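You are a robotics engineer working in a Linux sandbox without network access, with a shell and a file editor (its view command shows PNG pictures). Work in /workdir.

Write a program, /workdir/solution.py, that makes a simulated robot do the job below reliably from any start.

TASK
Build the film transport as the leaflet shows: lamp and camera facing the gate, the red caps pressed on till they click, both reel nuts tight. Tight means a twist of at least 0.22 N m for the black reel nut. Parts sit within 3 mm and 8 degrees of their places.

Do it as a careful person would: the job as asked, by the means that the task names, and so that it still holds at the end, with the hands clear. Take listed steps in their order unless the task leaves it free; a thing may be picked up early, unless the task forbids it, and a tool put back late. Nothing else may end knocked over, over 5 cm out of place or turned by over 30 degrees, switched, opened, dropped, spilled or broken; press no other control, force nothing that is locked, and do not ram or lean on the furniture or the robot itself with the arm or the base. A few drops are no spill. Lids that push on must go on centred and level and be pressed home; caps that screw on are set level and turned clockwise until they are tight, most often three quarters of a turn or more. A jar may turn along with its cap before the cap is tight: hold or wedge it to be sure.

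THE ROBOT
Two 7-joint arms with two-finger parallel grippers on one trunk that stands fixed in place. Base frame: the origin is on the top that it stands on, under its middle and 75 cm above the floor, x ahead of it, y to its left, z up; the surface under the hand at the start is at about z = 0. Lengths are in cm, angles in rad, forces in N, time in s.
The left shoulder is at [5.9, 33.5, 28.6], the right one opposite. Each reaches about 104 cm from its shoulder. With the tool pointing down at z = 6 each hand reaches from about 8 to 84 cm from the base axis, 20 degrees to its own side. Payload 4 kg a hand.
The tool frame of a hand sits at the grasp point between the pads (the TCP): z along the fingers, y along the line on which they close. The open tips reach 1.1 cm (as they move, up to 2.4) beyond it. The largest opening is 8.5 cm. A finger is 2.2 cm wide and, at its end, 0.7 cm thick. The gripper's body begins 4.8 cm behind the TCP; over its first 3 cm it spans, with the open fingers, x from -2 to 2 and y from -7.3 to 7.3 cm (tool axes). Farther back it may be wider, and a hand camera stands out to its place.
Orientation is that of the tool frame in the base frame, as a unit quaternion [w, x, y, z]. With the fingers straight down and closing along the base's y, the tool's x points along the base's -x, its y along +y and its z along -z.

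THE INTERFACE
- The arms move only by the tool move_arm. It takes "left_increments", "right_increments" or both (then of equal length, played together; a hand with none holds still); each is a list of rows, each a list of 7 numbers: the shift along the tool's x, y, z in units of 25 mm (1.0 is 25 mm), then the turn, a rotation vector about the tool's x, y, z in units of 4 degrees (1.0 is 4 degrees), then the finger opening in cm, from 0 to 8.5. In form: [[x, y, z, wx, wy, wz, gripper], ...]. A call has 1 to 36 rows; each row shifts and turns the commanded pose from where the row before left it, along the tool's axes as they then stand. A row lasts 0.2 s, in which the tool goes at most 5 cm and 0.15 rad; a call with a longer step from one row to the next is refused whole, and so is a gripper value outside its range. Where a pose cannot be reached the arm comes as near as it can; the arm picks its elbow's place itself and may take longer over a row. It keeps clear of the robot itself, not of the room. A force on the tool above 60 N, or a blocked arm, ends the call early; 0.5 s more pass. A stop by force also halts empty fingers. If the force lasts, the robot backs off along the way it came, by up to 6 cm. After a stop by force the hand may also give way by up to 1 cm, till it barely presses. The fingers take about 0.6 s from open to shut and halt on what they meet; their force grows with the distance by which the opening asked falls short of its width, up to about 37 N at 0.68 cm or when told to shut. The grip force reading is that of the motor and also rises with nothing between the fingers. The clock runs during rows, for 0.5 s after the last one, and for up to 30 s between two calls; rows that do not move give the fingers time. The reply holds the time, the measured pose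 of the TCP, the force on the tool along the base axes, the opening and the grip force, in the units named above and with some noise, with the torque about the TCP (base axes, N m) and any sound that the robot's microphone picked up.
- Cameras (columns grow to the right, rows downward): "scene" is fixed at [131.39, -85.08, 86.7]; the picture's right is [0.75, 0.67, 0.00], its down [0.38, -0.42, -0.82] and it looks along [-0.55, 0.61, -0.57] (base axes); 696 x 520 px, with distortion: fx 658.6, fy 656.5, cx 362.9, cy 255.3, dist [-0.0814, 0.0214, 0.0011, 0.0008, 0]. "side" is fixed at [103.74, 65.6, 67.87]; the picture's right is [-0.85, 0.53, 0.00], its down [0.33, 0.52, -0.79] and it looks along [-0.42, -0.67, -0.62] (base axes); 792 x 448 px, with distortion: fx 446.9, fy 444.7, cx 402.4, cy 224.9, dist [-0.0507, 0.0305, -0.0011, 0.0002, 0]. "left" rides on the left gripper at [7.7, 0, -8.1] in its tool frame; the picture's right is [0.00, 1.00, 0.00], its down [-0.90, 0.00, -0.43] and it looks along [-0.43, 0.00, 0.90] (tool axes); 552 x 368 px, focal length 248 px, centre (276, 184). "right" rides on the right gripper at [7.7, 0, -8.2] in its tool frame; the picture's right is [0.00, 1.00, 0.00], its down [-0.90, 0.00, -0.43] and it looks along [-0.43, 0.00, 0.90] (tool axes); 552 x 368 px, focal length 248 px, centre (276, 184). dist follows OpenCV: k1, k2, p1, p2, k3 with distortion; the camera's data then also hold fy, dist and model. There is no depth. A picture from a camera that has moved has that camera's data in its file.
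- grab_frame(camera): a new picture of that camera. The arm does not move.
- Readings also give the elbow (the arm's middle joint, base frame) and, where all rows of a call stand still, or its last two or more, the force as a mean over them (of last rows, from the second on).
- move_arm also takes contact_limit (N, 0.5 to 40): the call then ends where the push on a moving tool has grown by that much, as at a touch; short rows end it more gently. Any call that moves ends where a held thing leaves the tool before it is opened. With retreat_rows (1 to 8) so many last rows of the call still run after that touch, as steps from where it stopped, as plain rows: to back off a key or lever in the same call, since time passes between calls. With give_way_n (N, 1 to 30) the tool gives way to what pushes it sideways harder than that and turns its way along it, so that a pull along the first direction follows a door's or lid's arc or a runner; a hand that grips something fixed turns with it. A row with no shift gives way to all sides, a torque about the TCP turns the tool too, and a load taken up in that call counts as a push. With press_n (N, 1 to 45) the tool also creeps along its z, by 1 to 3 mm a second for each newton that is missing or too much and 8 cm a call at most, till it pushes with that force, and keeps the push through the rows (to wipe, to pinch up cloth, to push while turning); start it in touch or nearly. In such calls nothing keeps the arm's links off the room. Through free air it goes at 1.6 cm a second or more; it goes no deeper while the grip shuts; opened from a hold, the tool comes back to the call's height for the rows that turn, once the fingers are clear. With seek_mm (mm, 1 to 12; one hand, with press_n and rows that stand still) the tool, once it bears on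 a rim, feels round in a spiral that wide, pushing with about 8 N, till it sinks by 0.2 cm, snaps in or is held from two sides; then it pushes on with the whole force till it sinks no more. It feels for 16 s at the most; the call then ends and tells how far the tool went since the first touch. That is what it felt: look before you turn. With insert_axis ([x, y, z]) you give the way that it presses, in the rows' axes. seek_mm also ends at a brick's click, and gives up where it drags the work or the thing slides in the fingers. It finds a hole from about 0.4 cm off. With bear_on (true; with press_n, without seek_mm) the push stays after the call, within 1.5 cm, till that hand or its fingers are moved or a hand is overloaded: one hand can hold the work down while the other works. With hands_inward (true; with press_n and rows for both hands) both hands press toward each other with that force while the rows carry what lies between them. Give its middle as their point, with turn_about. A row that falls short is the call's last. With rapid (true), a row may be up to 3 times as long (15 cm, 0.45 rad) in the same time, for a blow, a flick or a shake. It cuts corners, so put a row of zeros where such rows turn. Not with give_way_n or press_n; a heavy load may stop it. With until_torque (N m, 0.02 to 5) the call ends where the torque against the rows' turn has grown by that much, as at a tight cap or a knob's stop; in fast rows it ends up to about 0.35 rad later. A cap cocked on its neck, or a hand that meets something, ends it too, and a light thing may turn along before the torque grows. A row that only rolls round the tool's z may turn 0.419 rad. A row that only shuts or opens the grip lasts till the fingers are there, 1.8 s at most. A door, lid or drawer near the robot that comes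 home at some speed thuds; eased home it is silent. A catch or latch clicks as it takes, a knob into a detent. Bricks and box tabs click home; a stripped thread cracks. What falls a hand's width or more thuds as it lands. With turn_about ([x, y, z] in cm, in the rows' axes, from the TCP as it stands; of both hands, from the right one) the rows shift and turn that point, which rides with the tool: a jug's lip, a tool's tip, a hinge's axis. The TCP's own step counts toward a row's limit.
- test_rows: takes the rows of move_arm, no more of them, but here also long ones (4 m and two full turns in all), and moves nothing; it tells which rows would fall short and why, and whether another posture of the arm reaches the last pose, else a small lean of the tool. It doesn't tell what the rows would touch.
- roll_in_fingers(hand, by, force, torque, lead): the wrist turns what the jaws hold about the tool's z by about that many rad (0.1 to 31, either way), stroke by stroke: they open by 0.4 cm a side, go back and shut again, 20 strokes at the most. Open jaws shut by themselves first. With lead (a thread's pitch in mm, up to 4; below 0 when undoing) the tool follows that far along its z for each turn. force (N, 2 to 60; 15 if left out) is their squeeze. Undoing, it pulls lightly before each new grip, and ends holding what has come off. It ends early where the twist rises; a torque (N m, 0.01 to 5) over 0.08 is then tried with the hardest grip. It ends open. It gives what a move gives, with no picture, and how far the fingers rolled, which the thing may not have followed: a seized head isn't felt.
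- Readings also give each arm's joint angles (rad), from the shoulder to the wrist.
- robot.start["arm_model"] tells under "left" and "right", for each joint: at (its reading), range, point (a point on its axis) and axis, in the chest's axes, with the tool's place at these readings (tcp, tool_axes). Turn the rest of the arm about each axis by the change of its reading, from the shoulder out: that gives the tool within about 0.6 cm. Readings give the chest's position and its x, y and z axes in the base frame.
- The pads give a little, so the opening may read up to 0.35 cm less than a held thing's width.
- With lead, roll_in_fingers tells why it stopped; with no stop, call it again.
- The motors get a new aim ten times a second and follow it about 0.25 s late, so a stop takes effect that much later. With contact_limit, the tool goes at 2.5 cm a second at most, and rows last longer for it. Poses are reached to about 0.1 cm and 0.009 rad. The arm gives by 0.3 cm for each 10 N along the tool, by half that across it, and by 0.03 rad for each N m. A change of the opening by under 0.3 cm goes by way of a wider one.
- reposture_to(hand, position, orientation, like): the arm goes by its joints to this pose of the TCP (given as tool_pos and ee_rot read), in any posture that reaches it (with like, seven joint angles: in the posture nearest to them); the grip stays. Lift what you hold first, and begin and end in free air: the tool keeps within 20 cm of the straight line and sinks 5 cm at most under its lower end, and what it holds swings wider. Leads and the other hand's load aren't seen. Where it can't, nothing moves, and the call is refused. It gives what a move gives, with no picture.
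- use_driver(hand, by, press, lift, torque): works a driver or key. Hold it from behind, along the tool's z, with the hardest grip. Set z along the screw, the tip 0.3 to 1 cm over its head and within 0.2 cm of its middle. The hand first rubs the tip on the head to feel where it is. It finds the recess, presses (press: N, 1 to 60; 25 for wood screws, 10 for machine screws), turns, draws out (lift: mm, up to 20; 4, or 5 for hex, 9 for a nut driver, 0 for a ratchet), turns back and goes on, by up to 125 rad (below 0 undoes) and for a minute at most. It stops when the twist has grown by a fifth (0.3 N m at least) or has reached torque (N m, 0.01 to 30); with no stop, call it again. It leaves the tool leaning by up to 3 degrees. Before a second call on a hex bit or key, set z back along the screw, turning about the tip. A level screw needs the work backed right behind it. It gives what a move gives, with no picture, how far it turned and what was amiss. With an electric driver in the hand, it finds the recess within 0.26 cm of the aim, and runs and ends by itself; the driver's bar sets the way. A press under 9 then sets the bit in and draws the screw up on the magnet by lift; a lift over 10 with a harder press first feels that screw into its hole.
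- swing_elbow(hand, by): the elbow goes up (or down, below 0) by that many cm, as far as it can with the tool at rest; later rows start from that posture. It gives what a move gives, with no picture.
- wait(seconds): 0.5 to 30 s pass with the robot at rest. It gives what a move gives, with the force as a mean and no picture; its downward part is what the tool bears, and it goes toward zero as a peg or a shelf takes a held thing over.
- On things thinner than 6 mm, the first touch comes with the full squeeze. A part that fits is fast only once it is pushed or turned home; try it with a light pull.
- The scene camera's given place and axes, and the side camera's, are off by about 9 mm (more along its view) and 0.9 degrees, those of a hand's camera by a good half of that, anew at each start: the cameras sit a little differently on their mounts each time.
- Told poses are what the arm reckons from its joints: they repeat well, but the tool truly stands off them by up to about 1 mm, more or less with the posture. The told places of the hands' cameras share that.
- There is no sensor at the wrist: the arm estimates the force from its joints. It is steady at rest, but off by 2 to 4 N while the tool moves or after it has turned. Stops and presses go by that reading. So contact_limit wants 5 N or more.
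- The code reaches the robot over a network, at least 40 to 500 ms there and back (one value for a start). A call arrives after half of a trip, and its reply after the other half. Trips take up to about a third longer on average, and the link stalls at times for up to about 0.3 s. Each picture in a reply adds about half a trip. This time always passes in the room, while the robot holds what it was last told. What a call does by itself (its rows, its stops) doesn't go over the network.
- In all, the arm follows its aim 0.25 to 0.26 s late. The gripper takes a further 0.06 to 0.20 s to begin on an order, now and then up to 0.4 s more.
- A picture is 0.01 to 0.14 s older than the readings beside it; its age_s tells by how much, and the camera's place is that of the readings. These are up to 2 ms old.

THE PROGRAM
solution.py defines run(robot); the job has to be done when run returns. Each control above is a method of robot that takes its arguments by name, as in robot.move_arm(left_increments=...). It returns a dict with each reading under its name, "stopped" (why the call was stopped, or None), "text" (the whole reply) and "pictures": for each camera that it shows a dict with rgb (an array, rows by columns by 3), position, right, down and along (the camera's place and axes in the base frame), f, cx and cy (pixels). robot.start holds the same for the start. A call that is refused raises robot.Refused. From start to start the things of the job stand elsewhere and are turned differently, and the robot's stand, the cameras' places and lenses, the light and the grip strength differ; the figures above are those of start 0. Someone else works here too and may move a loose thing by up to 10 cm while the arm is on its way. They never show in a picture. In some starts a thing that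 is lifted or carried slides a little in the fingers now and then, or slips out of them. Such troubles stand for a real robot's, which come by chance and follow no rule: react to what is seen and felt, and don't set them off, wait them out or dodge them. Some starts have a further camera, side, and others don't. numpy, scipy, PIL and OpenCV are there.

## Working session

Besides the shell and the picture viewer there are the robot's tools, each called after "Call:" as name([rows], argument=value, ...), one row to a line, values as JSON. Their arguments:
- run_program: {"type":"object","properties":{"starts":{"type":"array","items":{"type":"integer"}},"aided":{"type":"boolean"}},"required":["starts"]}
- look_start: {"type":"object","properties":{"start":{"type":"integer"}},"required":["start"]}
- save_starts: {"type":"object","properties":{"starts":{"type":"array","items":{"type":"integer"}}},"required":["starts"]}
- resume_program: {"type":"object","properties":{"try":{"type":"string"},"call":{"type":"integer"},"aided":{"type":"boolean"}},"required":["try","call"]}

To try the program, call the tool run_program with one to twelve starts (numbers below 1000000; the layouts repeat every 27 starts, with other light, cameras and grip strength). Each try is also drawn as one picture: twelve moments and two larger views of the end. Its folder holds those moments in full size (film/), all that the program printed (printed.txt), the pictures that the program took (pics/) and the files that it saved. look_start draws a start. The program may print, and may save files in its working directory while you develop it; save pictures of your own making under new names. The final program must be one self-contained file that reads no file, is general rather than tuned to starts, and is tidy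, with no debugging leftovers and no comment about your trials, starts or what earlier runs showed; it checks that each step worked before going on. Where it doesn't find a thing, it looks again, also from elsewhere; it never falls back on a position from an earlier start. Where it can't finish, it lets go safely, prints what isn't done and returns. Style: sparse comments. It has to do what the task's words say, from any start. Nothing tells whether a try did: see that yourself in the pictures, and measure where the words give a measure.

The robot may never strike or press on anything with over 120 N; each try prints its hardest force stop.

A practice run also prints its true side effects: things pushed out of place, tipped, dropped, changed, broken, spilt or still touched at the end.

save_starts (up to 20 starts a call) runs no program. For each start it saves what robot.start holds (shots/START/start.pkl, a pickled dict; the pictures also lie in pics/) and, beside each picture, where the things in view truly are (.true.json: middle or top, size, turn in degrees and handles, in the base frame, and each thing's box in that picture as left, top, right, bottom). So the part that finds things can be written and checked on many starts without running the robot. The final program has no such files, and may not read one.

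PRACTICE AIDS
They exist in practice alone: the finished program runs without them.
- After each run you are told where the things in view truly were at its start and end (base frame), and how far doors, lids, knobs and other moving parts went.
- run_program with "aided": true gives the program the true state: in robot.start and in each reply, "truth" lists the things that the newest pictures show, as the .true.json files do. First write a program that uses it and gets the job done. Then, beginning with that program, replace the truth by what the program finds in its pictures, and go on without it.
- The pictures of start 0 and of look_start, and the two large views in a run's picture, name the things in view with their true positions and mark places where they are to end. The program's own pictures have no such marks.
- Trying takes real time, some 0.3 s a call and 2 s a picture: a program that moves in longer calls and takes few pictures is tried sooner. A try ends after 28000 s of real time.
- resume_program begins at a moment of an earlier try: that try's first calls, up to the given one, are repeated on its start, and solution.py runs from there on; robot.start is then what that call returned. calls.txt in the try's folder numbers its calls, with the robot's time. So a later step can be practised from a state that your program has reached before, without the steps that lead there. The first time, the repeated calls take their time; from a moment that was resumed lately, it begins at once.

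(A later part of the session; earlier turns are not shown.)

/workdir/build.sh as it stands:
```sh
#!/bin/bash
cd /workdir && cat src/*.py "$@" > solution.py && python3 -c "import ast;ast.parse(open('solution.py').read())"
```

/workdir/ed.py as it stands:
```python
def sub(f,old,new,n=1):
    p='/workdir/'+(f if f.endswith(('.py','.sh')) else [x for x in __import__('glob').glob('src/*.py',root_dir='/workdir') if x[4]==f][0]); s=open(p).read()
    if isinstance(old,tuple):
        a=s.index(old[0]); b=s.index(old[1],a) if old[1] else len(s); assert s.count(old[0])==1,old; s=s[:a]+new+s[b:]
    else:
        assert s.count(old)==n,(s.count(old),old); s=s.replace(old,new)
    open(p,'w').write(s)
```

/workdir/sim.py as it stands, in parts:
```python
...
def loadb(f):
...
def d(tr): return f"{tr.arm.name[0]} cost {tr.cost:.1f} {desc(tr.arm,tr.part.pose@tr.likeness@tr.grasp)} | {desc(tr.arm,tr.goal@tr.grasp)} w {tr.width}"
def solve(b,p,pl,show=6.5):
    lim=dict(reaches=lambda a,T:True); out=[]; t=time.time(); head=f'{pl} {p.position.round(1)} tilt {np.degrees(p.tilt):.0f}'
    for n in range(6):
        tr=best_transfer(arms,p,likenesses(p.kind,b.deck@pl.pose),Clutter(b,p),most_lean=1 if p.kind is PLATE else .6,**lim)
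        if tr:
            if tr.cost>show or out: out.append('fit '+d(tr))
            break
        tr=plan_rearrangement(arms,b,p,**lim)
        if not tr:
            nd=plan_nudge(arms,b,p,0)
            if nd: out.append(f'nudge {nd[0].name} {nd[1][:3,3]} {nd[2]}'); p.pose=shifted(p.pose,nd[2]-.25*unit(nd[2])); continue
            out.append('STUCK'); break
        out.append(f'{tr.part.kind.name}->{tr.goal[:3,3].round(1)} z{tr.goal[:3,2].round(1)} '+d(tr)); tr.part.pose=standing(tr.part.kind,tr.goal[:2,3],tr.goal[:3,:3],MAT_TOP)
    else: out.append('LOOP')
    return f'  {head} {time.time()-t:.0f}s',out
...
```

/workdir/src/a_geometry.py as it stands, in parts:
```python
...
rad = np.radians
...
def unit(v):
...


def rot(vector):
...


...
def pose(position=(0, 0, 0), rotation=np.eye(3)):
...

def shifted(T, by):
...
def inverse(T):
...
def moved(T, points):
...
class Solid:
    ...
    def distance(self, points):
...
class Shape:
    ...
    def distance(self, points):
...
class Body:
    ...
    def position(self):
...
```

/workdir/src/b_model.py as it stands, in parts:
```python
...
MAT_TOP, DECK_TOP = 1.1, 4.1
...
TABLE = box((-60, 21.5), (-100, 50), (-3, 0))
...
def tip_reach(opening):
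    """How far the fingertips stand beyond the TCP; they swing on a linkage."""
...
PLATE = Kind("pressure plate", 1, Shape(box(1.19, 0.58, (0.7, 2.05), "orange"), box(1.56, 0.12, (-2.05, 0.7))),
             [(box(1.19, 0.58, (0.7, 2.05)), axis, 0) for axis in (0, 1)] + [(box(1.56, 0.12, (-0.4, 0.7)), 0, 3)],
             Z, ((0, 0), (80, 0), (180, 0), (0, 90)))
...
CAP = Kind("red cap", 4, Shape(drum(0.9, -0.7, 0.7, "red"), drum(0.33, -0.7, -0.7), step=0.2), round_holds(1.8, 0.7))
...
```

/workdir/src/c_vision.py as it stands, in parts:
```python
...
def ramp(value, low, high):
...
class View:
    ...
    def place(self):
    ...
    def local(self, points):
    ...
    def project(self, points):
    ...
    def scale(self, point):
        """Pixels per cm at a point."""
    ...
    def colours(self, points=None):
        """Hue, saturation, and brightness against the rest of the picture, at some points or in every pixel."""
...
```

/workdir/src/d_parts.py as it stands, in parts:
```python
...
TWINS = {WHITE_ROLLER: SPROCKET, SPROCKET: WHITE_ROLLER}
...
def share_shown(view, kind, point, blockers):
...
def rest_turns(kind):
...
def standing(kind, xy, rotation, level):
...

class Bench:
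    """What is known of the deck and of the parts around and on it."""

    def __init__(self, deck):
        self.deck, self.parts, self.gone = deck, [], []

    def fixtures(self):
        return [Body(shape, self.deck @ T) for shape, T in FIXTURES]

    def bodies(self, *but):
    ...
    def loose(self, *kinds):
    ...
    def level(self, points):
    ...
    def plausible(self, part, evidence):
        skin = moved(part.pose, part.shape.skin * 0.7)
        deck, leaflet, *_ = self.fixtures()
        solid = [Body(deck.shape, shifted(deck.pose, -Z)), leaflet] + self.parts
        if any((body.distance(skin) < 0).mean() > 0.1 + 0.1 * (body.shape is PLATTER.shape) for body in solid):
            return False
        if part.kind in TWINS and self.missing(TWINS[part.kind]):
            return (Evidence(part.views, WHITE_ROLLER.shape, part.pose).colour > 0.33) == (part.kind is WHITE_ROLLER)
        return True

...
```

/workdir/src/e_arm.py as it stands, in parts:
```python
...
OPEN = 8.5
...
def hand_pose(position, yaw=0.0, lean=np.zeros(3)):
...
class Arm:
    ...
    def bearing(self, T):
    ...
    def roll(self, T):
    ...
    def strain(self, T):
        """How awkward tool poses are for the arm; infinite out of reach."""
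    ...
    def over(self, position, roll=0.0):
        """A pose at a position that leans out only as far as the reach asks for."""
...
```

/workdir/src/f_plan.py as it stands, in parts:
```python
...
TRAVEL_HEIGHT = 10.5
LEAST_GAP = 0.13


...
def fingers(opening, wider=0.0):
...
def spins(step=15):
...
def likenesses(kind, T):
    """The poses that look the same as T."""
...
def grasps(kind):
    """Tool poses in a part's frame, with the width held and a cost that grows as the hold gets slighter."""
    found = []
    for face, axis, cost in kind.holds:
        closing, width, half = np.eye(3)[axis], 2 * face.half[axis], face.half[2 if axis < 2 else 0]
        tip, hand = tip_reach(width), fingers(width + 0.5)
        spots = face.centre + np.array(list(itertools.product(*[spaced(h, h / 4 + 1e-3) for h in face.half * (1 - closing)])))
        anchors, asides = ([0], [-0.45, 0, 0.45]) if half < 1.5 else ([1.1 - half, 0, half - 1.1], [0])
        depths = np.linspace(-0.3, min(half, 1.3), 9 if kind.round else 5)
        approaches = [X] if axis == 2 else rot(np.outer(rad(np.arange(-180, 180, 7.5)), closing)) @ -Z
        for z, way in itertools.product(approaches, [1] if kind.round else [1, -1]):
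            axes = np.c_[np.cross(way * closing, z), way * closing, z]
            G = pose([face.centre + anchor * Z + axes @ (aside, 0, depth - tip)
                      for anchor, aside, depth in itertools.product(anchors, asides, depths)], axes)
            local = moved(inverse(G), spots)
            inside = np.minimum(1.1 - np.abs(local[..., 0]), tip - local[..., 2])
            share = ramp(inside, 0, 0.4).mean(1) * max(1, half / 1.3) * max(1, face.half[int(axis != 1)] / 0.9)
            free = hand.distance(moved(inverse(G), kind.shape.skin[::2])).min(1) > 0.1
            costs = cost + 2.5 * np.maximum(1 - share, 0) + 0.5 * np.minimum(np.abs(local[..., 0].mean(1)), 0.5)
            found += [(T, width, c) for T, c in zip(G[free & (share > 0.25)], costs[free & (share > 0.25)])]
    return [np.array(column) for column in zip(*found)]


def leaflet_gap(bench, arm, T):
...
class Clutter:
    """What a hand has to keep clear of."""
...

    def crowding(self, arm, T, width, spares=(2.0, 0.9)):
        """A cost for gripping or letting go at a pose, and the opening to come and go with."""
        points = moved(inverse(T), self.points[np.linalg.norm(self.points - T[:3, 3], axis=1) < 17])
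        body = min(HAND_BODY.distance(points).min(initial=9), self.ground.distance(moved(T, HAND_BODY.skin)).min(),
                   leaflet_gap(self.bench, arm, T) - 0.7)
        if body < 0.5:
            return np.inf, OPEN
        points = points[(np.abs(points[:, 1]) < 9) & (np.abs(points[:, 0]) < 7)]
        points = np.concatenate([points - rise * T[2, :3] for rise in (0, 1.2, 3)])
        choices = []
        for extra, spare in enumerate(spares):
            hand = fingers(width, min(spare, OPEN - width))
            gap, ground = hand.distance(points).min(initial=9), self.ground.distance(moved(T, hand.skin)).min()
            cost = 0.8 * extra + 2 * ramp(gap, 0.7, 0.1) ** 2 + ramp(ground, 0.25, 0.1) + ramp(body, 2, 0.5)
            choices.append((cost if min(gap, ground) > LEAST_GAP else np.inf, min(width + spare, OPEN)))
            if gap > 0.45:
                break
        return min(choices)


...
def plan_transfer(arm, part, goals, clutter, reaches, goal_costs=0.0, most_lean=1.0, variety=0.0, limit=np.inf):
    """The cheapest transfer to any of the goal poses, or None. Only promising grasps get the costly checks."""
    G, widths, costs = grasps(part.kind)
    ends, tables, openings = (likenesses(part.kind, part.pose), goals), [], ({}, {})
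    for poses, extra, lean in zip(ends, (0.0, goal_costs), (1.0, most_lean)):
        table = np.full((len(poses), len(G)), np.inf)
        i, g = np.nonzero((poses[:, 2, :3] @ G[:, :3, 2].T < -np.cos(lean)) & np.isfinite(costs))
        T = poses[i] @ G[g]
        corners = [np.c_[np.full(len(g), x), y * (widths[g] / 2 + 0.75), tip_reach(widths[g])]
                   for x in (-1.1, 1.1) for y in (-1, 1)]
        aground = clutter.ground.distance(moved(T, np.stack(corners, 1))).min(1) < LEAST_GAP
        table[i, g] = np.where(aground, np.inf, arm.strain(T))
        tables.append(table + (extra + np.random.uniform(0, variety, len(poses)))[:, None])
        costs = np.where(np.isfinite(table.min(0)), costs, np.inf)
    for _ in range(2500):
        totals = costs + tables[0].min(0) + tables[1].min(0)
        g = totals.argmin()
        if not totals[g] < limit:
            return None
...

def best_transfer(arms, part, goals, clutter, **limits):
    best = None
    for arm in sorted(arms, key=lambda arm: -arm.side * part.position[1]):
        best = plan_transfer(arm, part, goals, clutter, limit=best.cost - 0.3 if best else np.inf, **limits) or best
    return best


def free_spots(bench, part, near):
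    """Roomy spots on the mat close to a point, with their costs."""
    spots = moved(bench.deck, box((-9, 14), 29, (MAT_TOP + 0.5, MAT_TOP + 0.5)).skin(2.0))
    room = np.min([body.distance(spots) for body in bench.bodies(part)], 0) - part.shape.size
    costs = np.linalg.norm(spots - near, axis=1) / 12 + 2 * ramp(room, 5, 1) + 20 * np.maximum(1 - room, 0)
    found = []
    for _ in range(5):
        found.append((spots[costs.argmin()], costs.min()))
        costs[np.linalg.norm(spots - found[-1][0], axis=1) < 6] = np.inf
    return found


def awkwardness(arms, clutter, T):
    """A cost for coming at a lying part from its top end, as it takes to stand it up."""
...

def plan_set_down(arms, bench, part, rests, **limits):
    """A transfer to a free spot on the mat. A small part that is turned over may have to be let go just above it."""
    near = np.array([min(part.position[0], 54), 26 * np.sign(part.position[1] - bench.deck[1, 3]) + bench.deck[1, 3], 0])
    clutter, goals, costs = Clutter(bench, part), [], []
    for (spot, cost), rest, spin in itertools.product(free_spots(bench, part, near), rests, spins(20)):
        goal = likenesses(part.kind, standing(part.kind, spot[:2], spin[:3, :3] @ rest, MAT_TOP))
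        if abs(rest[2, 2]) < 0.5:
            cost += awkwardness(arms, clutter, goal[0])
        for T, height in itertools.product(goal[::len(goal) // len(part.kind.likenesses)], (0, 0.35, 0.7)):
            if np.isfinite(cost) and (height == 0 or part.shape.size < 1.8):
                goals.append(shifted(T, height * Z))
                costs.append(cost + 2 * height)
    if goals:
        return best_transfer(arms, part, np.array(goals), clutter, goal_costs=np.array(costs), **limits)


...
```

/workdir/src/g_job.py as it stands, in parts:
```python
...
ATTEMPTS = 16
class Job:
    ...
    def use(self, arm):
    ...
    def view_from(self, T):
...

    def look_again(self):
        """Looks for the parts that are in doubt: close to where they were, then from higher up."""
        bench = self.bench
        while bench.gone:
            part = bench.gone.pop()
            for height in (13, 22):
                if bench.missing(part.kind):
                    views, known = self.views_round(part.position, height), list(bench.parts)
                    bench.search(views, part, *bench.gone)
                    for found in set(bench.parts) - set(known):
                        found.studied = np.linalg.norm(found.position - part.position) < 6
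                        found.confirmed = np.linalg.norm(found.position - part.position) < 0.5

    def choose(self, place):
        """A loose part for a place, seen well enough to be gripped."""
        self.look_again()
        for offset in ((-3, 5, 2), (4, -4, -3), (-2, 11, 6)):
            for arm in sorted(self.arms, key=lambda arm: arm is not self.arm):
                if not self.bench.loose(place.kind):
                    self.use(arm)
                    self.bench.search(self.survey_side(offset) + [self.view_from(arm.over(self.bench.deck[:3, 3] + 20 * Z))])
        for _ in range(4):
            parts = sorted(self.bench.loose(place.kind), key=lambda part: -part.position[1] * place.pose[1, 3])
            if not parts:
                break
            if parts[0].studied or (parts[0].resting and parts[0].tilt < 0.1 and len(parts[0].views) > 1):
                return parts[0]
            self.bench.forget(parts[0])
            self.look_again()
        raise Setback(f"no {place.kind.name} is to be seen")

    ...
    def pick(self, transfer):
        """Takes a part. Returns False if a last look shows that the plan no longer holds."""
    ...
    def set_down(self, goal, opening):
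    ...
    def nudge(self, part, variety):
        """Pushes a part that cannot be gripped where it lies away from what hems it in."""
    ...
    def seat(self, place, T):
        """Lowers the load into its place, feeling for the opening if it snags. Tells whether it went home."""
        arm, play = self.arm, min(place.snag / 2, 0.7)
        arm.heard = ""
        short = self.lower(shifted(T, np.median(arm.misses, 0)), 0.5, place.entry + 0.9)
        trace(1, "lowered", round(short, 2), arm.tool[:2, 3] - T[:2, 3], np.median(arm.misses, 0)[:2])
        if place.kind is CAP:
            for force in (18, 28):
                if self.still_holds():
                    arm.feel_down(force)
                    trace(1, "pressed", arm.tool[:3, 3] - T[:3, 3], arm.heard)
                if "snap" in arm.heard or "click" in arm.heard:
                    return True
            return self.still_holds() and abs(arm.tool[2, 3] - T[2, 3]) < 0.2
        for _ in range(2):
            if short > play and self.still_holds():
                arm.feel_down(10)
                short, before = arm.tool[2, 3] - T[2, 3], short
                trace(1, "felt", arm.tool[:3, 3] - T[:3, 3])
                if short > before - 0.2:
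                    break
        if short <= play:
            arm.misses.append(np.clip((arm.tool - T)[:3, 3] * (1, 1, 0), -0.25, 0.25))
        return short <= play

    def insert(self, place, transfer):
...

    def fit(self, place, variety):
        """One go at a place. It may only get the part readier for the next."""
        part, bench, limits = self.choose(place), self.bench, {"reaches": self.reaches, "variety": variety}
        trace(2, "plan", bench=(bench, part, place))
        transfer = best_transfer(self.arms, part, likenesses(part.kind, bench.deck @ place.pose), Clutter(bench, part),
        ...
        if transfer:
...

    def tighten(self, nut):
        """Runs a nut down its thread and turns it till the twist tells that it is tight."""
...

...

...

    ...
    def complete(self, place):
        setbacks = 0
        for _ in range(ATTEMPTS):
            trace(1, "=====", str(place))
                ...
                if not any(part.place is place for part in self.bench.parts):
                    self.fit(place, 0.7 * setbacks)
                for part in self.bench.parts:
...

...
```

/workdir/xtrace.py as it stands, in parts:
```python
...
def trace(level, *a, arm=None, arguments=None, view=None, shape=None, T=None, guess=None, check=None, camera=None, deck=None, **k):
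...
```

```bash
cd /workdir && cat > p.py <<'E'
from ed import sub
sub('f','goal[::len(goal) // len(part.kind.likenesses)]','goal[::12 if part.kind.round else 1]')
sub('f','([0], [-0.45, 0, 0.45])','([0], [-0.9, -0.45, 0, 0.45, 0.9])')
sub('f','0.5 * np.minimum(np.abs(local[..., 0].mean(1)), 0.5)','np.interp(np.abs(local[..., 0].mean(1)) * (half < 1.5 or 0.4), (0, 0.45, 0.9), (0, 0.4, 3))')
sub('f','np.stack(corners, 1))).min(1) < LEAST_GAP','np.stack(corners, 1))).min(1) < 0')
sub('f',('            cost = 0.8 * extra + 2','            if gap > 0.45'),'''            cost = 0.8 * extra ** 2 + 2 * ramp(gap, 0.7, 0.1) ** 2 + np.interp(ground, (0, 0.1, 0.25), (5, 1, 0)) + ramp(body, 2, 0.5)
            choices.append((cost if gap > 0.12 and ground > 0 else np.inf, min(width + spare, OPEN)))
''')
sub('f','if gap > 0.45:','if cost < 0.8 * (extra + 1) ** 2:')
sub('f','spares=(2.0, 0.9)','spares=(2.0, 0.9, 0.5)')
sub('f','LEAST_GAP = 0.13\n','')
sub('d','''        if part.kind in TWINS and''','''        for other in self.parts:
            apart = [np.linalg.norm(view.project(part.position) - view.project(other.position)) / view.scale(part.position)
                     for view in part.views]
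            if other.kind is part.kind and np.median(apart) < 0.4 * part.kind.width:
                return False
        if part.kind in TWINS and''')
sub('d','''class Bench:''','''def tell_ends(cap, views):
    """Turns a cap's pose over if need be; the end with the hole is dark in the middle."""
    facing = [unit(view.eye - cap.position) @ cap.pose[:3, 2] * share_shown(view, CAP, cap.position, ()) for view in views]
    best, ring = np.argmax(np.abs(facing)), CAP.shape.solids[0].ring(0.4)
    middle, rim = (views[best].colours(moved(cap.pose, radius * ring + np.sign(facing[best]) * 0.7 * Z))[:, 2]
                   for radius in (0.17, 0.6))
    trace(1, "ends", round(facing[best], 2), round(middle.min() / np.median(rim), 2), view=views[best], shape=CAP.shape, T=cap.pose)
    if (middle.min() < 0.75 * np.median(rim)) == (facing[best] > 0):
        cap.pose = cap.pose @ pose(rotation=rot(np.pi * X))


class Bench:''')
sub('g','''                return parts[0]
''','''                if place.kind is CAP:
                    tell_ends(parts[0], parts[0].views if abs(parts[0].pose[2, 2]) > 0.8 else [self.view_along(parts[0])])
                return parts[0]
''')
sub('g','''    def look_again(self):''','''    def view_along(self, part):
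        """A view of either end of a lying part."""
        poses = []
        for end, aside in itertools.product((-1, 1), rad((-55, 0, 55))):
            way = unit(end * part.pose[:3, 2] * (1, 1, 0))
            yaw = np.arctan2(way[1], way[0]) + aside
            poses.append(hand_pose(part.position * (1, 1, 0) + 16 * way - 7.7 * rot(Z * yaw) @ X + 13 * Z, yaw))
        arm, T = min(itertools.product(self.arms, poses), key=lambda option: option[0].strain(option[1])
                     + (option[0] is not self.arm) + 9 * (leaflet_gap(self.bench, *option) < 2))
        self.use(arm)
        return self.view_from(arm.over(T[:3, 3], np.clip(arm.roll(T), -2.8, 2.8)))

    def look_again(self):''')
E
python3 p.py && ./build.sh xtrace.py && cat > fuzz.py <<'E'
from sim import *
import zlib
def case(seed):
    rng=np.random.default_rng(seed); F=sorted(glob.glob('runs/013_*/dbg/bench*.pkl'))
    while True:
        b,p,pl=loadb(F[rng.integers(len(F))])
        if p.kind in(CAP,PLATE) and rng.random()<.5: continue
        k=p.kind; R=rot(Z*rng.uniform(0,7))@rest_turns(k)[rng.integers(len(k.rests))]
        for _ in range(50):
            t=rng.uniform(0,1)**3; xy=p.position*(1-t)+t*(b.deck@pl.pose)[:3,3]+rng.normal(0,3,3); lv=float(b.level(xy)); T=standing(k,xy[:2],R,lv); sk=moved(T,k.shape.skin)
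            if TABLE.distance(moved(inverse(b.deck),T[:3,3])*(1,1,0)-1.5*Z)>-.5: continue
            if min(x.distance(sk+.05*Z).min() for x in b.bodies(p)+[Clutter(b,p).ground])>0 and all(k.shape.distance(moved(inverse(T),moved(x.pose,x.shape.skin))).min()>-.01 for x in b.bodies(p)): p.pose=T; return b,p,pl,lv
if __name__=='__main__':
  for seed in range(int(sys.argv[1]),int(sys.argv[2])):
    b,p,pl,lv=case(seed); loc=(p.position-b.deck[:3,3]).round(1); z=p.pose[:3,2].round(1); h,o=solve(b,p,pl)
    print(seed,h,'local',loc,'z',z,[x.split('->')[0][:5] if '->' in x else x[:5] for x in o],flush=True)
E
export OMP_NUM_THREADS=1 OPENBLAS_NUM_THREADS=1; python3 t12.py runs/013_start125/dbg/bench106.pkl runs/013_start129/dbg/bench033.pkl runs/013_start121/dbg/bench0{33,64,70}.pkl runs/012_start11/dbg/bench030.pkl | grep -v '^ *\[\|reach'; (timeout 400 python3 fuzz.py 0 100 > f1.txt &  timeout 400 python3 fuzz.py 100 200 > f2.txt; wait); cat f1.txt f2.txt | wc -l; grep -h "STUCK\|LOOP\|nudge" f1.txt f2.txt
```

```text
runs/013_start125/dbg/bench106.pkl 1365
184
37   camera [74.1 32.4  2.8] tilt 90 22s local [17.2 30.4  2.8] z [0.1 1.  0. ] ['white', 'nudge', 'nudge', 'nudge', 'nudge', 'nudge', 'LOOP']
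39   pressure plate [63.  -9.7  3.2] tilt 180 18s local [16.  -6.6  3.1] z [ 0. -0. -1.] ['red c', 'white', 'nudge', 'nudge', 'nudge', 'nudge', 'LOOP']
41   red cap on the left [68.5 -4.8  1.8] tilt 180 19s local [11.6  3.3  1.8] z [ 0. -0. -1.] ['nudge', 'nudge', 'nudge', 'nudge', 'red c', 'red c', 'LOOP']
76   red cap on the left [68.2 20.4  1.8] tilt 180 8s local [11.2 13.5  1.8] z [-0. -0. -1.] ['nudge', 'red c', 'red c', 'fit l']
147   red cap on the left [63.3  6.3  1.8] tilt 180 9s local [11.2  9.3  1.8] z [-0.  0. -1.] ['nudge', 'red c', 'red c', 'fit l']
153   red cap on the right [ 68.9 -19.7   1.8] tilt 180 14s local [ 12.  -11.5   1.8] z [ 0. -0. -1.] ['nudge', 'nudge', 'nudge', 'red c', 'red c', 'fit r']
158   sprocket on the left [68.5  7.3  2.4] tilt 90 37s local [11.6 10.2  2.4] z [-0.7 -0.7  0. ] ['red c', 'nudge', 'sproc', 'sproc', 'fit l']Traceback (most recent call last):
  File "/workdir/t12.py", line 13, in <module>
    for f in sys.argv[1:]: why(f)
                           ~~~^^^
  File "/workdir/t12.py", line 9, in why
    k=g>LEAST_GAP; cr=np.array([cl.crowding(arm,t,x)[0] for t,x in zip(T[k][:300],w[k][:300])])
        ^^^^^^^^^
NameError: name 'LEAST_GAP' is not defined
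```

```bash
cd /workdir && export OMP_NUM_THREADS=1 OPENBLAS_NUM_THREADS=1; sed -i 's/LEAST_GAP/0/' t12.py; python3 t12.py runs/013_start125/dbg/bench106.pkl runs/013_start129/dbg/bench033.pkl runs/013_start121/dbg/bench0{33,64,70}.pkl runs/012_start11/dbg/bench030.pkl | grep -v '^ *\[\|reach' > f3.txt & cat > t13.py <<'E'
from fuzz import *
for s in map(int,sys.argv[1:]):
    b,p,pl,lv=case(s); print(p.pose.round(2)); h,o=solve(b,p,pl); print(h,*o,sep='\n')
E
python3 t13.py 37 41; wait; cat f3.txt; cat f1.txt f2.txt | awk -F'\\[' '{print $NF}' | awk -F, '{print NF}' | sort | uniq -c
```

```text
[[-0.    1.    0.08 74.13]
 [-0.   -0.08  1.   32.38]
 [ 1.    0.    0.    2.8 ]
 [ 0.    0.    0.    1.  ]]
  camera [74.1 32.4  2.8] tilt 90 24s
white roller->[63.2 25.   2.1] z[0. 0. 1.] l cost 2.8 lean 0 roll 77 span 67 | lean 0 roll 8 span 58 w 2.5
nudge left [74.134 36.581  3.792] [-0.   -2.25  0.  ]
nudge left [74.134 26.181  3.792] [0.   2.25 0.  ]
nudge left [74.134 36.581  3.792] [-0.   -2.25  0.  ]
nudge left [74.134 26.181  3.792] [0.   2.25 0.  ]
nudge left [74.134 36.581  3.792] [-0.   -2.25  0.  ]
LOOP
[[ 0.64  0.77  0.   68.5 ]
 [ 0.77 -0.64 -0.   -4.85]
 [ 0.    0.   -1.    1.8 ]
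 [ 0.    0.    0.    1.  ]]
  red cap on the left [68.5 -4.8  1.8] tilt 180 21s
nudge right [68.505 -7.446  3.792] [0.   2.25 0.  ]
nudge right [68.505 -5.446  3.792] [0.   2.25 0.  ]
nudge right [67.805 -3.446  3.792] [0.   2.25 0.  ]
nudge left [68.508  3.847  3.792] [ 1.359 -5.071  0.   ]
red cap->[63.3 20.8  2.7] z[ 0. -1.  0.] l cost 30.8 lean 38 roll 110 span 69 | lean 53 roll -79 span 60 w 1.8
red cap->[61.3 14.8  2.5] z[0. 0. 1.] l cost 13.7 lean 45 roll 104 span 68 | lean 45 roll 117 span 52 w 1.8
LOOP
runs/013_start125/dbg/bench106.pkl 1365
  red cap on the right [77.5 -9.   0.9] tilt 90 4s
red cap->[ 63.3 -29.3   2. ] z[-0.3 -0.9  0. ] r cost 9.0 lean 15 roll -7 span 67 | lean 15 roll 66 span 55 w 1.8
red cap->[ 48.  -33.3   2.5] z[0. 0. 1.] r cost 12.7 lean 53 roll 67 span 53 | lean 38 roll -58 span 55 w 1.8
fit r cost 1.4 lean 0 roll -0 span 43 | lean 0 roll -12 span 60 w 1.8
runs/013_start129/dbg/bench033.pkl 3674
  pressure plate [ 67.  -10.9   0.8] tilt 73 0s
fit r cost 18.6 lean 47 roll 26 span 56 | lean 30 roll 144 span 42 w 2.38
runs/013_start121/dbg/bench033.pkl 3674
  pressure plate [58.8 31.5  1.4] tilt 101 2s
pressure plate->[51.9 26.   1.6] z[-0.3  0.9  0.2] l cost 16.5 lean 23 roll -52 span 64 | lean 25 roll -60 span 55 w 3.12
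fit l cost 10.6 lean 50 roll -64 span 41 | lean 30 roll -145 span 53 w 2.38
runs/013_start121/dbg/bench064.pkl 1172
  brass spacer on the left [64.3 32.9  0.8] tilt 90 4s
brass spacer->[53.8 24.   2.3] z[0. 0. 1.] l cost 23.8 lean 45 roll 7 span 36 | lean 45 roll 69 span 61 w 1.6
fit l cost 2.0 lean 0 roll -4 span 49 | lean 0 roll 7 span 63 w 1.6
runs/013_start121/dbg/bench070.pkl 1172
  brass spacer on the left [64.1 32.   0.8] tilt 90 5s
brass spacer->[53.8 24.   1.9] z[ 0.3 -0.9  0. ] l cost 12.1 lean 31 roll 107 span 55 | lean 1 roll 31 span 50 w 1.0
brass spacer->[53.8 24.   2.3] z[ 0. -0. -1.] l cost 12.8 lean 53 roll -60 span 42 | lean 38 roll 69 span 59 w 1.6
fit l cost 2.0 lean 0 roll -4 span 49 | lean 0 roll 7 span 63 w 1.6
runs/012_start11/dbg/bench030.pkl 3674
  pressure plate [70.  13.3  1.6] tilt 80 3s
pressure plate->[59.5 25.9  1.6] z[-0.6 -0.8  0.2] l cost 21.0 lean 27 roll -25 span 52 | lean 28 roll 61 span 47 w 2.38
fit l cost 10.6 lean 50 roll 61 span 46 | lean 30 roll -145 span 53 w 2.38
     85 1
     57 2
     35 3
      2 4
      1 5
      1 6
      3 7
```

```bash
cd /workdir && cat > p.py <<'E'
from ed import sub
sub('f',('def plan_set_down(',None),'''def staging_point(bench, part):
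    return np.array([min(part.position[0], 54), bench.deck[1, 3] + 26 * np.sign(part.position[1] - bench.deck[1, 3]), 0])


def plan_set_down(arms, bench, part, rests, **limits):
    """A transfer to a free spot on the mat. A small part that is turned over may have to be let go just above it."""
    clutter, goals, costs = Clutter(bench, part), [], []
    for (spot, cost), rest, spin in itertools.product(free_spots(bench, part, staging_point(bench, part)), rests, spins(20)):
        goal = likenesses(part.kind, standing(part.kind, spot[:2], spin[:3, :3] @ rest, MAT_TOP))
        if abs(rest[2, 2]) < 0.5:
            cost += awkwardness(arms, clutter, goal[0])
        for T, height in itertools.product(goal[::12 if part.kind.round else 1], (0, 0.35, 0.7)):
            if np.isfinite(cost) and (height == 0 or part.shape.size < 1.8):
                goals.append(shifted(T, height * Z))
                costs.append(cost + 2 * height)
    if goals:
        return best_transfer(arms, part, np.array(goals), clutter, goal_costs=np.array(costs), **limits)


def plan_rearrangement(arms, bench, part, limit, detour, **limits):
    """A transfer that makes a part easier to fit: it stands it up, lays it handily, or clears it or a neighbour away.

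    Each further transfer that this leaves to do adds `detour` to the cost, which has to stay under `limit`.
    """
    upright, *others = rest_turns(part.kind)
    lying = [rest for rest in others if abs(rest[2, 2]) < 0.5]
    options = [(part, lying, 1)] if part.kind is PLATE else [(part, [upright], 1), (part, lying, 2)]
    gaps = {other: other.distance(moved(part.pose, part.shape.skin)).min() for other in bench.loose() if other.kind.holds}
    options += [(other, rest_turns(other.kind)[other.kind is PLATE:], 3.5) for other in gaps if gaps[other] < 3]
    best = None
    for mover, rests, steps in options:
        if limit > steps * detour + 1:
            transfer = plan_set_down(arms, bench, mover, rests, limit=limit - steps * detour, **limits)
            if transfer and np.linalg.norm(transfer.goal[:3, 2:] - mover.pose[:3, 2:]) > 0.3:
                best, limit = transfer, transfer.cost + steps * detour
    return best


def plan_nudge(arms, bench, part, variety):
    """An arm, a pose for its shut fingers and the shift with which they push a part into the open, or None."""
    clutter, skin, hand = Clutter(bench, part), moved(part.pose, part.shape.skin), fingers(0.0)
    bodies, best, least = bench.bodies(part), None, np.inf
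    centre = np.r_[moved(part.pose, part.shape.solids[0].centre)[:2], skin[:, 2].min()]
    for yaw in rad(np.arange(0, 360, 15)):
        across, way, _ = rot(Z * yaw).T
        gaps = [min(body.distance(skin + 0.3 * Z + length * way).min() for body in bodies) for length in range(6)]
        for arm, lean, aside in itertools.product(arms, (0, 0.3), (0, -0.7, 0.7)):
            tip = hand_pose(centre + aside * across + (0.25 + lean) * Z, yaw, rot(Z * arm.bearing(part.pose)) @ -Y * lean)
            starts = shifted(tip @ pose(-tip_reach(0) * Z), np.outer(np.arange(0, 8, 0.15), -way))
            start = starts[np.argmax(hand.distance(moved(inverse(starts), skin)).min(1) > 0.25)]
            for length, T in itertools.product((2, 3, 5), start @ spins(180)):
                beyond = part.position + (length + 0.6 * part.shape.size) * way
                safe = bench.level(beyond) == bench.level(centre) and TABLE.distance(moved(inverse(bench.deck), beyond) * (1, 1, 0)) <= 0
                if not safe or min(gaps[:length + 1]) < min(gaps[0], 0.2) - 0.05:
                    continue
                cost = 6 * ramp(gaps[length], 3, 0) + length / 4 + np.linalg.norm(beyond - staging_point(bench, part)) / 2
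                cost += abs(aside) + arm.strain(T) + np.random.uniform(0, variety)
                for shift in range(length + 1):
                    if cost < least:
                        cost += clutter.crowding(arm, shifted(T, shift * way), 0.0, (0.0,))[0] / 2
                if cost < least:
                    best, least = (arm, T, (length + 0.25) * way), cost
    return best


''')
sub('f',('def best_transfer(','def free_spots'),'''def best_transfer(arms, part, goals, clutter, limit=np.inf, **limits):
    best = None
    for arm in sorted(arms, key=lambda arm: -arm.side * part.position[1]):
        best = plan_transfer(arm, part, goals, clutter, limit=best.cost - 0.3 if best else limit, **limits) or best
    return best


''')
sub('g',('    def fit(self, place, variety):','    def tighten('),'''    def fit(self, place, goes, setbacks):
        """One more go at a place. It may only get the part readier for the next."""
        part, bench, limits = self.choose(place), self.bench, {"reaches": self.reaches, "variety": 0.7 * setbacks}
        trace(2, "plan", bench=(bench, part, place))
        direct = best_transfer(self.arms, part, likenesses(part.kind, bench.deck @ place.pose), Clutter(bench, part),
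                               most_lean=1.0 if part.kind is PLATE else 0.6, **limits)
        detour = plan_rearrangement(self.arms, bench, part, direct.cost - 5 if direct else np.inf,
                                    4.5 + 2 * (goes - setbacks), **limits)
        if detour:
            trace(1, "rearrange", detour.part.kind.name, detour.goal[:3, 3], detour.goal[:3, 2], direct and direct.cost)
            if self.pick(detour):
                self.set_down(detour.goal, detour.openings[1])
        elif not direct:
            self.nudge(part, limits["variety"])
        elif self.pick(direct):
            self.insert(place, direct)

''')
sub('g','''        for _ in range(ATTEMPTS):''','''        for goes in range(ATTEMPTS):''')
sub('g','self.fit(place, 0.7 * setbacks)','self.fit(place, goes, setbacks)')
sub('sim.py',('        if tr:\n            if tr.cost>show','        if not tr:\n            nd'),'''        dr=tr; tr=plan_rearrangement(arms,b,p,dr.cost-5 if dr else np.inf,4.5+2*n,**lim)
        if dr and not tr:
            if dr.cost>show or out: out.append('fit '+d(dr))
            break
''')
E
python3 p.py && ./build.sh xtrace.py; export OMP_NUM_THREADS=1 OPENBLAS_NUM_THREADS=1;  python3 t12.py runs/013_start125/dbg/bench106.pkl runs/013_start129/dbg/bench033.pkl runs/013_start121/dbg/bench0{33,64,70}.pkl runs/012_start11/dbg/bench030.pkl | grep -v '^ *\[\|reach' > f3.txt & python3 t13.py 37 41 39 158 | grep -v '^ *\['; wait; cat f3.txt
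```

```text
  camera [74.1 32.4  2.8] tilt 90 20s
white roller->[63.2 25.   2.1] z[0. 0. 1.] l cost 2.8 lean 0 roll 77 span 67 | lean 0 roll 8 span 58 w 2.5
nudge left [79.388 35.843  3.983] [-2.815 -1.625  0.   ]
camera->[69.  29.   2.8] z[-0.5  0.9  0. ] l cost 37.5 lean 0 roll -93 span 68 | lean 0 roll -57 span 65 w 6.9
camera->[69.  29.   3.5] z[0. 0. 1.] l cost 38.9 lean 45 roll -58 span 56 | lean 45 roll 104 span 60 w 6.9
fit l cost 0.5 lean 0 roll 14 span 64 | lean 0 roll -145 span 55 w 3.4
  red cap on the left [68.5 -4.8  1.8] tilt 180 16s
red cap->[47.9 18.8  1.8] z[-0.  0. -1.] r cost 3.9 lean 8 roll -19 span 65 | lean 8 roll 9 span 64 w 1.8
red cap->[59.4 12.8  1.8] z[ 0.  0. -1.] l cost 1.9 lean 0 roll 4 span 45 | lean 0 roll 1 span 58 w 1.8
red cap->[61.3 14.8  1.8] z[ 0.  0. -1.] l cost 1.5 lean 0 roll 1 span 58 | lean 0 roll -1 span 59 w 1.8
red cap->[63.3 20.8  2.7] z[ 0. -1.  0.] l cost 17.5 lean 38 roll 103 span 57 | lean 53 roll -79 span 60 w 1.8
red cap->[61.3 14.8  2.5] z[0. 0. 1.] l cost 13.7 lean 45 roll 104 span 68 | lean 45 roll 117 span 52 w 1.8
fit l cost 1.6 lean 0 roll -1 span 59 | lean 0 roll -3 span 66 w 1.8
  pressure plate [63.  -9.7  3.2] tilt 180 14s
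red cap->[ 53.3 -28.1   1.8] z[0. 0. 1.] r cost 1.0 lean 0 roll -8 span 58 | lean 0 roll -7 span 48 w 1.8
white roller->[ 45.7 -28.    2.1] z[0. 0. 1.] r cost 1.5 lean 0 roll -57 span 63 | lean 0 roll -8 span 41 w 2.5
pressure plate->[ 57.2 -32.1   3.2] z[ 0. -0. -1.] r cost 2.8 lean 0 roll 32 span 62 | lean 0 roll -2 span 52 w 1.16
pressure plate->[ 49.5 -32.    2.7] z[0.2 1.  0. ] r cost 18.5 lean 45 roll -2 span 28 | lean 45 roll -101 span 45 w 1.16
fit r cost 12.0 lean 53 roll -106 span 57 | lean 37 roll -123 span 46 w 1.16
  sprocket on the left [68.5  7.3  2.4] tilt 90 51s
red cap->[55.6 24.1  1.8] z[0. 0. 1.] l cost 2.9 lean 8 roll 35 span 67 | lean 8 roll -9 span 47 w 1.8
nudge left [68.544  3.85   3.792] [0.   5.25 0.  ]
sprocket->[63.3 22.1  2.4] z[-0.3  0.9  0. ] l cost 7.2 lean 14 roll 61 span 60 | lean 1 roll -59 span 58 w 2.85
sprocket->[63.3 22.1  2.1] z[0. 0. 1.] l cost 10.7 lean 53 roll -60 span 51 | lean 38 roll 90 span 62 w 2.85
fit l cost 0.7 lean 0 roll 1 span 59 | lean 0 roll -17 span 63 w 2.85
runs/013_start125/dbg/bench106.pkl 1365
  red cap on the right [77.5 -9.   0.9] tilt 90 5s
red cap->[ 63.3 -29.3   2. ] z[-0.3 -0.9  0. ] r cost 9.0 lean 15 roll -7 span 67 | lean 15 roll 66 span 55 w 1.8
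red cap->[ 48.  -33.3   2.5] z[0. 0. 1.] r cost 12.7 lean 53 roll 67 span 53 | lean 38 roll -58 span 55 w 1.8
fit r cost 1.4 lean 0 roll -0 span 43 | lean 0 roll -12 span 60 w 1.8
runs/013_start129/dbg/bench033.pkl 3674
  pressure plate [ 67.  -10.9   0.8] tilt 73 1s
fit r cost 18.6 lean 47 roll 26 span 56 | lean 30 roll 144 span 42 w 2.38
runs/013_start121/dbg/bench033.pkl 3674
  pressure plate [58.8 31.5  1.4] tilt 101 9s
brass spacer->[53.8 24.   1.6] z[0. 0. 1.] l cost 1.8 lean 0 roll 33 span 58 | lean 0 roll -9 span 49 w 1.6
pressure plate->[48.1 26.   1.6] z[0.  1.  0.2] l cost 17.7 lean 23 roll -52 span 64 | lean 25 roll -79 span 47 w 3.12
fit l cost 10.7 lean 50 roll -84 span 47 | lean 30 roll -145 span 53 w 2.38
runs/013_start121/dbg/bench064.pkl 1172
  brass spacer on the left [64.3 32.9  0.8] tilt 90 10s
brass spacer->[53.8 24.   1.9] z[ 0.3 -0.9  0. ] l cost 8.1 lean 1 roll -83 span 59 | lean 1 roll 31 span 50 w 1.0
brass spacer->[53.8 24.   1.9] z[-0.3  0.9 -0. ] l cost 5.4 lean 0 roll -59 span 49 | lean 1 roll -59 span 50 w 1.6
brass spacer->[53.8 24.   2.3] z[ 0. -0. -1.] l cost 12.8 lean 53 roll -60 span 42 | lean 38 roll 69 span 59 w 1.6
fit l cost 2.0 lean 0 roll -4 span 49 | lean 0 roll 7 span 63 w 1.6
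runs/013_start121/dbg/bench070.pkl 1172
  brass spacer on the left [64.1 32.   0.8] tilt 90 8s
brass spacer->[53.8 24.   1.9] z[ 0.3 -0.9  0. ] l cost 12.1 lean 31 roll 107 span 55 | lean 1 roll 31 span 50 w 1.0
brass spacer->[53.8 24.   1.9] z[-0.3  0.9 -0. ] l cost 5.4 lean 0 roll -59 span 49 | lean 1 roll -59 span 50 w 1.6
brass spacer->[53.8 24.   2.3] z[ 0. -0. -1.] l cost 12.8 lean 53 roll -60 span 42 | lean 38 roll 69 span 59 w 1.6
fit l cost 2.0 lean 0 roll -4 span 49 | lean 0 roll 7 span 63 w 1.6
runs/012_start11/dbg/bench030.pkl 3674
  pressure plate [70.  13.3  1.6] tilt 80 5s
pressure plate->[59.5 25.9  1.6] z[-0.6 -0.8  0.2] l cost 21.0 lean 27 roll -25 span 52 | lean 28 roll 61 span 47 w 2.38
fit l cost 10.6 lean 50 roll 61 span 46 | lean 30 roll -145 span 53 w 2.38
```

```bash
cd /workdir && cat > p.py <<'E'
from ed import sub
sub('f',('def plan_rearrangement(','def plan_nudge'),'''def plan_step(arms, bench, part, place, fair_cost, **limits):
    """The next transfer, if there is one, and whether it fits the part.

    Where that is too hard, it stands the part up, lays it handily, or clears it or a neighbour away.
    """
    upright, *others = rest_turns(part.kind)
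    stages = [[upright], [rest for rest in others if abs(rest[2, 2]) < 0.5]][part.kind is PLATE:]
    for limit in (fair_cost, np.inf):
        transfer = best_transfer(arms, part, likenesses(part.kind, bench.deck @ place.pose), Clutter(bench, part),
                                 limit, most_lean=1.0 if part.kind is PLATE else 0.6, **limits)
        if transfer:
            return transfer, True
        for rests in stages:
            transfer = plan_set_down(arms, bench, part, rests, limit=limit, **limits)
            if transfer:
                return transfer, False
    gaps = {other: other.distance(moved(part.pose, 0.9 * part.shape.skin)).min() for other in bench.loose()}
    for other in sorted(gaps, key=gaps.get):
        if not transfer and other.kind.holds and gaps[other] < 3:
            transfer = plan_set_down(arms, bench, other, rest_turns(other.kind)[other.kind is PLATE:], **limits)
    return transfer, False


''')
sub('g',('    def fit(self, place, goes','    def tighten('),'''    def fit(self, place, goes, setbacks):
        """One more go at a place. It may only get the part readier for the next."""
        part, variety = self.choose(place), 0.7 * setbacks
        trace(2, "plan", bench=(self.bench, part, place))
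        transfer, fits = plan_step(self.arms, self.bench, part, place, 17 + 3 * goes, reaches=self.reaches, variety=variety)
        if not transfer:
            self.nudge(part, variety)
        elif self.pick(transfer):
            if fits:
                self.insert(place, transfer)
            else:
                trace(1, "rearrange", transfer.part.kind.name, transfer.goal[:3, 3], transfer.goal[:3, 2], round(transfer.cost))
                self.set_down(transfer.goal, transfer.openings[1])

''')
sub('sim.py',('        tr=best_transfer(arms','        if not tr:\n            nd'),'''        tr,fits=plan_step(arms,b,p,pl,17+3*n,**lim)
        if fits:
            if tr.cost>show or out: out.append('fit '+d(tr))
            break
''')
E
python3 p.py && ./build.sh xtrace.py; export OMP_NUM_THREADS=1 OPENBLAS_NUM_THREADS=1;  python3 t12.py runs/013_start129/dbg/bench033.pkl runs/013_start121/dbg/bench0{33,64}.pkl | grep -v '^ *\[\|reach' > f3.txt & python3 t13.py 41 39 | grep -v '^ *\['; wait; cat f3.txt;  (timeout 400 python3 fuzz.py 200 300 > f1.txt &  timeout 400 python3 fuzz.py 300 400 > f2.txt; wait); cat f1.txt f2.txt | wc -l; grep -h "STUCK\|LOOP\|nudge" f1.txt f2.txt
```

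```text
  red cap on the left [68.5 -4.8  1.8] tilt 180 9s
red cap->[47.9 18.8  1.8] z[-0.  0. -1.] r cost 3.9 lean 8 roll -19 span 65 | lean 8 roll 9 span 64 w 1.8
red cap->[63.3 18.8  2.7] z[ 0. -1.  0.] l cost 18.7 lean 38 roll 78 span 52 | lean 53 roll -77 span 59 w 1.8
red cap->[61.3 14.8  2.5] z[0. 0. 1.] l cost 14.2 lean 45 roll 106 span 69 | lean 45 roll 117 span 52 w 1.8
fit l cost 1.6 lean 0 roll -1 span 59 | lean 0 roll -3 span 66 w 1.8
  pressure plate [63.  -9.7  3.2] tilt 180 6s
pressure plate->[ 53.3 -28.1   3.2] z[ 0. -0. -1.] r cost 1.4 lean 0 roll 32 span 62 | lean 0 roll -7 span 48 w 1.16
pressure plate->[ 53.3 -28.1   2.7] z[-0.5  0.9  0. ] r cost 18.5 lean 38 roll -6 span 68 | lean 53 roll 114 span 63 w 1.16
fit r cost 11.8 lean 45 roll -70 span 44 | lean 45 roll -123 span 45 w 1.16
runs/013_start129/dbg/bench033.pkl 3674
  pressure plate [ 67.  -10.9   0.8] tilt 73 2s
pressure plate->[ 53.3 -28.1   1.6] z[-0.3 -0.9  0.2] r cost 12.8 lean 27 roll 33 span 68 | lean 20 roll 66 span 44 w 2.38
fit r cost 11.0 lean 35 roll -113 span 43 | lean 45 roll -36 span 37 w 2.38
runs/013_start121/dbg/bench033.pkl 3674
  pressure plate [58.8 31.5  1.4] tilt 101 1s
pressure plate->[51.9 26.   1.6] z[-0.3  0.9  0.2] l cost 16.5 lean 23 roll -52 span 64 | lean 25 roll -60 span 55 w 3.12
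fit l cost 10.6 lean 50 roll -64 span 41 | lean 30 roll -145 span 53 w 2.38
runs/013_start121/dbg/bench064.pkl 1172
  brass spacer on the left [64.3 32.9  0.8] tilt 90 5s
brass spacer->[53.8 24.   1.9] z[ 0.3 -0.9  0. ] l cost 8.1 lean 1 roll -83 span 59 | lean 1 roll 31 span 50 w 1.0
brass spacer->[53.8 24.   2.3] z[ 0. -0. -1.] l cost 12.8 lean 53 roll -60 span 42 | lean 38 roll 69 span 59 w 1.6
fit l cost 2.0 lean 0 roll -4 span 49 | lean 0 roll 7 span 63 w 1.6
145
284   lamp house [55.5 -6.1  5.8] tilt 90 24s local [-1.8 -3.1  5.8] z [1.  0.1 0. ] ['STUCK']
```

```bash
cd /workdir && grep -h "rolled" runs/013_start{111,119,122}/out.txt | cut -c1-200; grep -h "pressed" runs/013_*/out.txt | awk '{print $NF}' | sort | uniq -c; grep -h "fitted?" runs/013_*/out.txt | awk '{if ($3<0.33 || $3-$4<0.05) print}' | wc -l;  grep -h "fitted?" runs/013_*/out.txt | wc -l
```

```text
[1139|24m|p121] rolled fingers rolled: 14.992; strokes: 6 -0.24 [ 0.1 0.8 -0.7 1.6 0.6 1. 1.9]
[1205|26m|p121] rolled fingers rolled: 13.788; strokes: 5 -0.39 [ 0. 0.9 -1. 1.6 0.8 1.1 3. ]
[1262|28m|p121] rolled fingers rolled: 8.762; strokes: 5; stopped: the twist at the wrist rose to the torque asked for -0.51 [ 0.1 0.8 -0.7 1.6 0.6 0.9 2. ]
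[1371|31m|p126] rolled fingers rolled: 14.992; strokes: 6 -0.09 [ 0.8 0.6 0.5 1.8 -0.4 0.9 -2. ]
[1434|33m|p126] rolled fingers rolled: 13.788; strokes: 5 -0.24 [ 1. 0.7 0.9 1.8 -0.7 1. -3. ]
[1491|35m|p126] rolled fingers rolled: 8.762; strokes: 5; stopped: the twist at the wrist rose to the torque asked for -0.38 [ 0.8 0.7 0.6 1.8 -0.5 0.9 -2.2]
[1646|34m|p181] rolled fingers rolled: 14.992; strokes: 6 -0.24 [ 0.1 0.9 -0.7 1.4 0.6 1.1 2. ]
[1709|36m|p181] rolled fingers rolled: 13.614; strokes: 5 -0.48 [ 0.1 0.9 -0.9 1.5 0.8 1.1 2.9]
[1776|38m|p181] rolled fingers rolled: 9.442; strokes: 6; stopped: the twist at the wrist rose to the torque asked for -0.59 [ 0.5 0.7 -0.1 1.5 0.1 0.9 0.4]
[1870|40m|p186] rolled fingers rolled: 14.992; strokes: 6 -0.33 [ 0.7 0.7 0.6 1.6 -0.5 1. -2. ]
[1932|42m|p186] rolled fingers rolled: 13.614; strokes: 5 -0.58 [ 0.9 0.8 0.8 1.6 -0.7 1. -2.9]
[1990|44m|p186] rolled fingers rolled: 8.744; strokes: 5; stopped: the twist at the wrist rose to the torque asked for -0.72 [ 0.7 0.7 0.5 1.6 -0.4 0.9 -2. ]
[774|18m|p82] rolled fingers rolled: 14.992; strokes: 6 -0.25 [ 0.3 0.8 -0.7 1.5 0.6 1. 2. ]
[838|20m|p82] rolled fingers rolled: 13.614; strokes: 5 -0.38 [ 0.2 0.9 -0.9 1.5 0.8 1.1 2.9]
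[895|22m|p82] rolled fingers rolled: 8.762; strokes: 5; stopped: the twist at the wrist rose to the torque asked for -0.63 [ 0.3 0.8 -0.6 1.5 0.5 1. 2. ]
[1000|25m|p87] rolled fingers rolled: 14.992; strokes: 6 -0.2 [ 0.7 0.6 0.6 1.8 -0.5 0.8 -2. ]
[1062|27m|p87] rolled fingers rolled: 13.788; strokes: 5 -0.34 [ 0.9 0.7 0.9 1.8 -0.7 0.9 -3. ]
[1119|29m|p87] rolled fingers rolled: 8.744; strokes: 5; stopped: the twist at the wrist rose to the torque asked for -0.47 [ 0.8 0.6 0.6 1.8 -0.5 0.8 -2.1]
     43 snap
0
234
```

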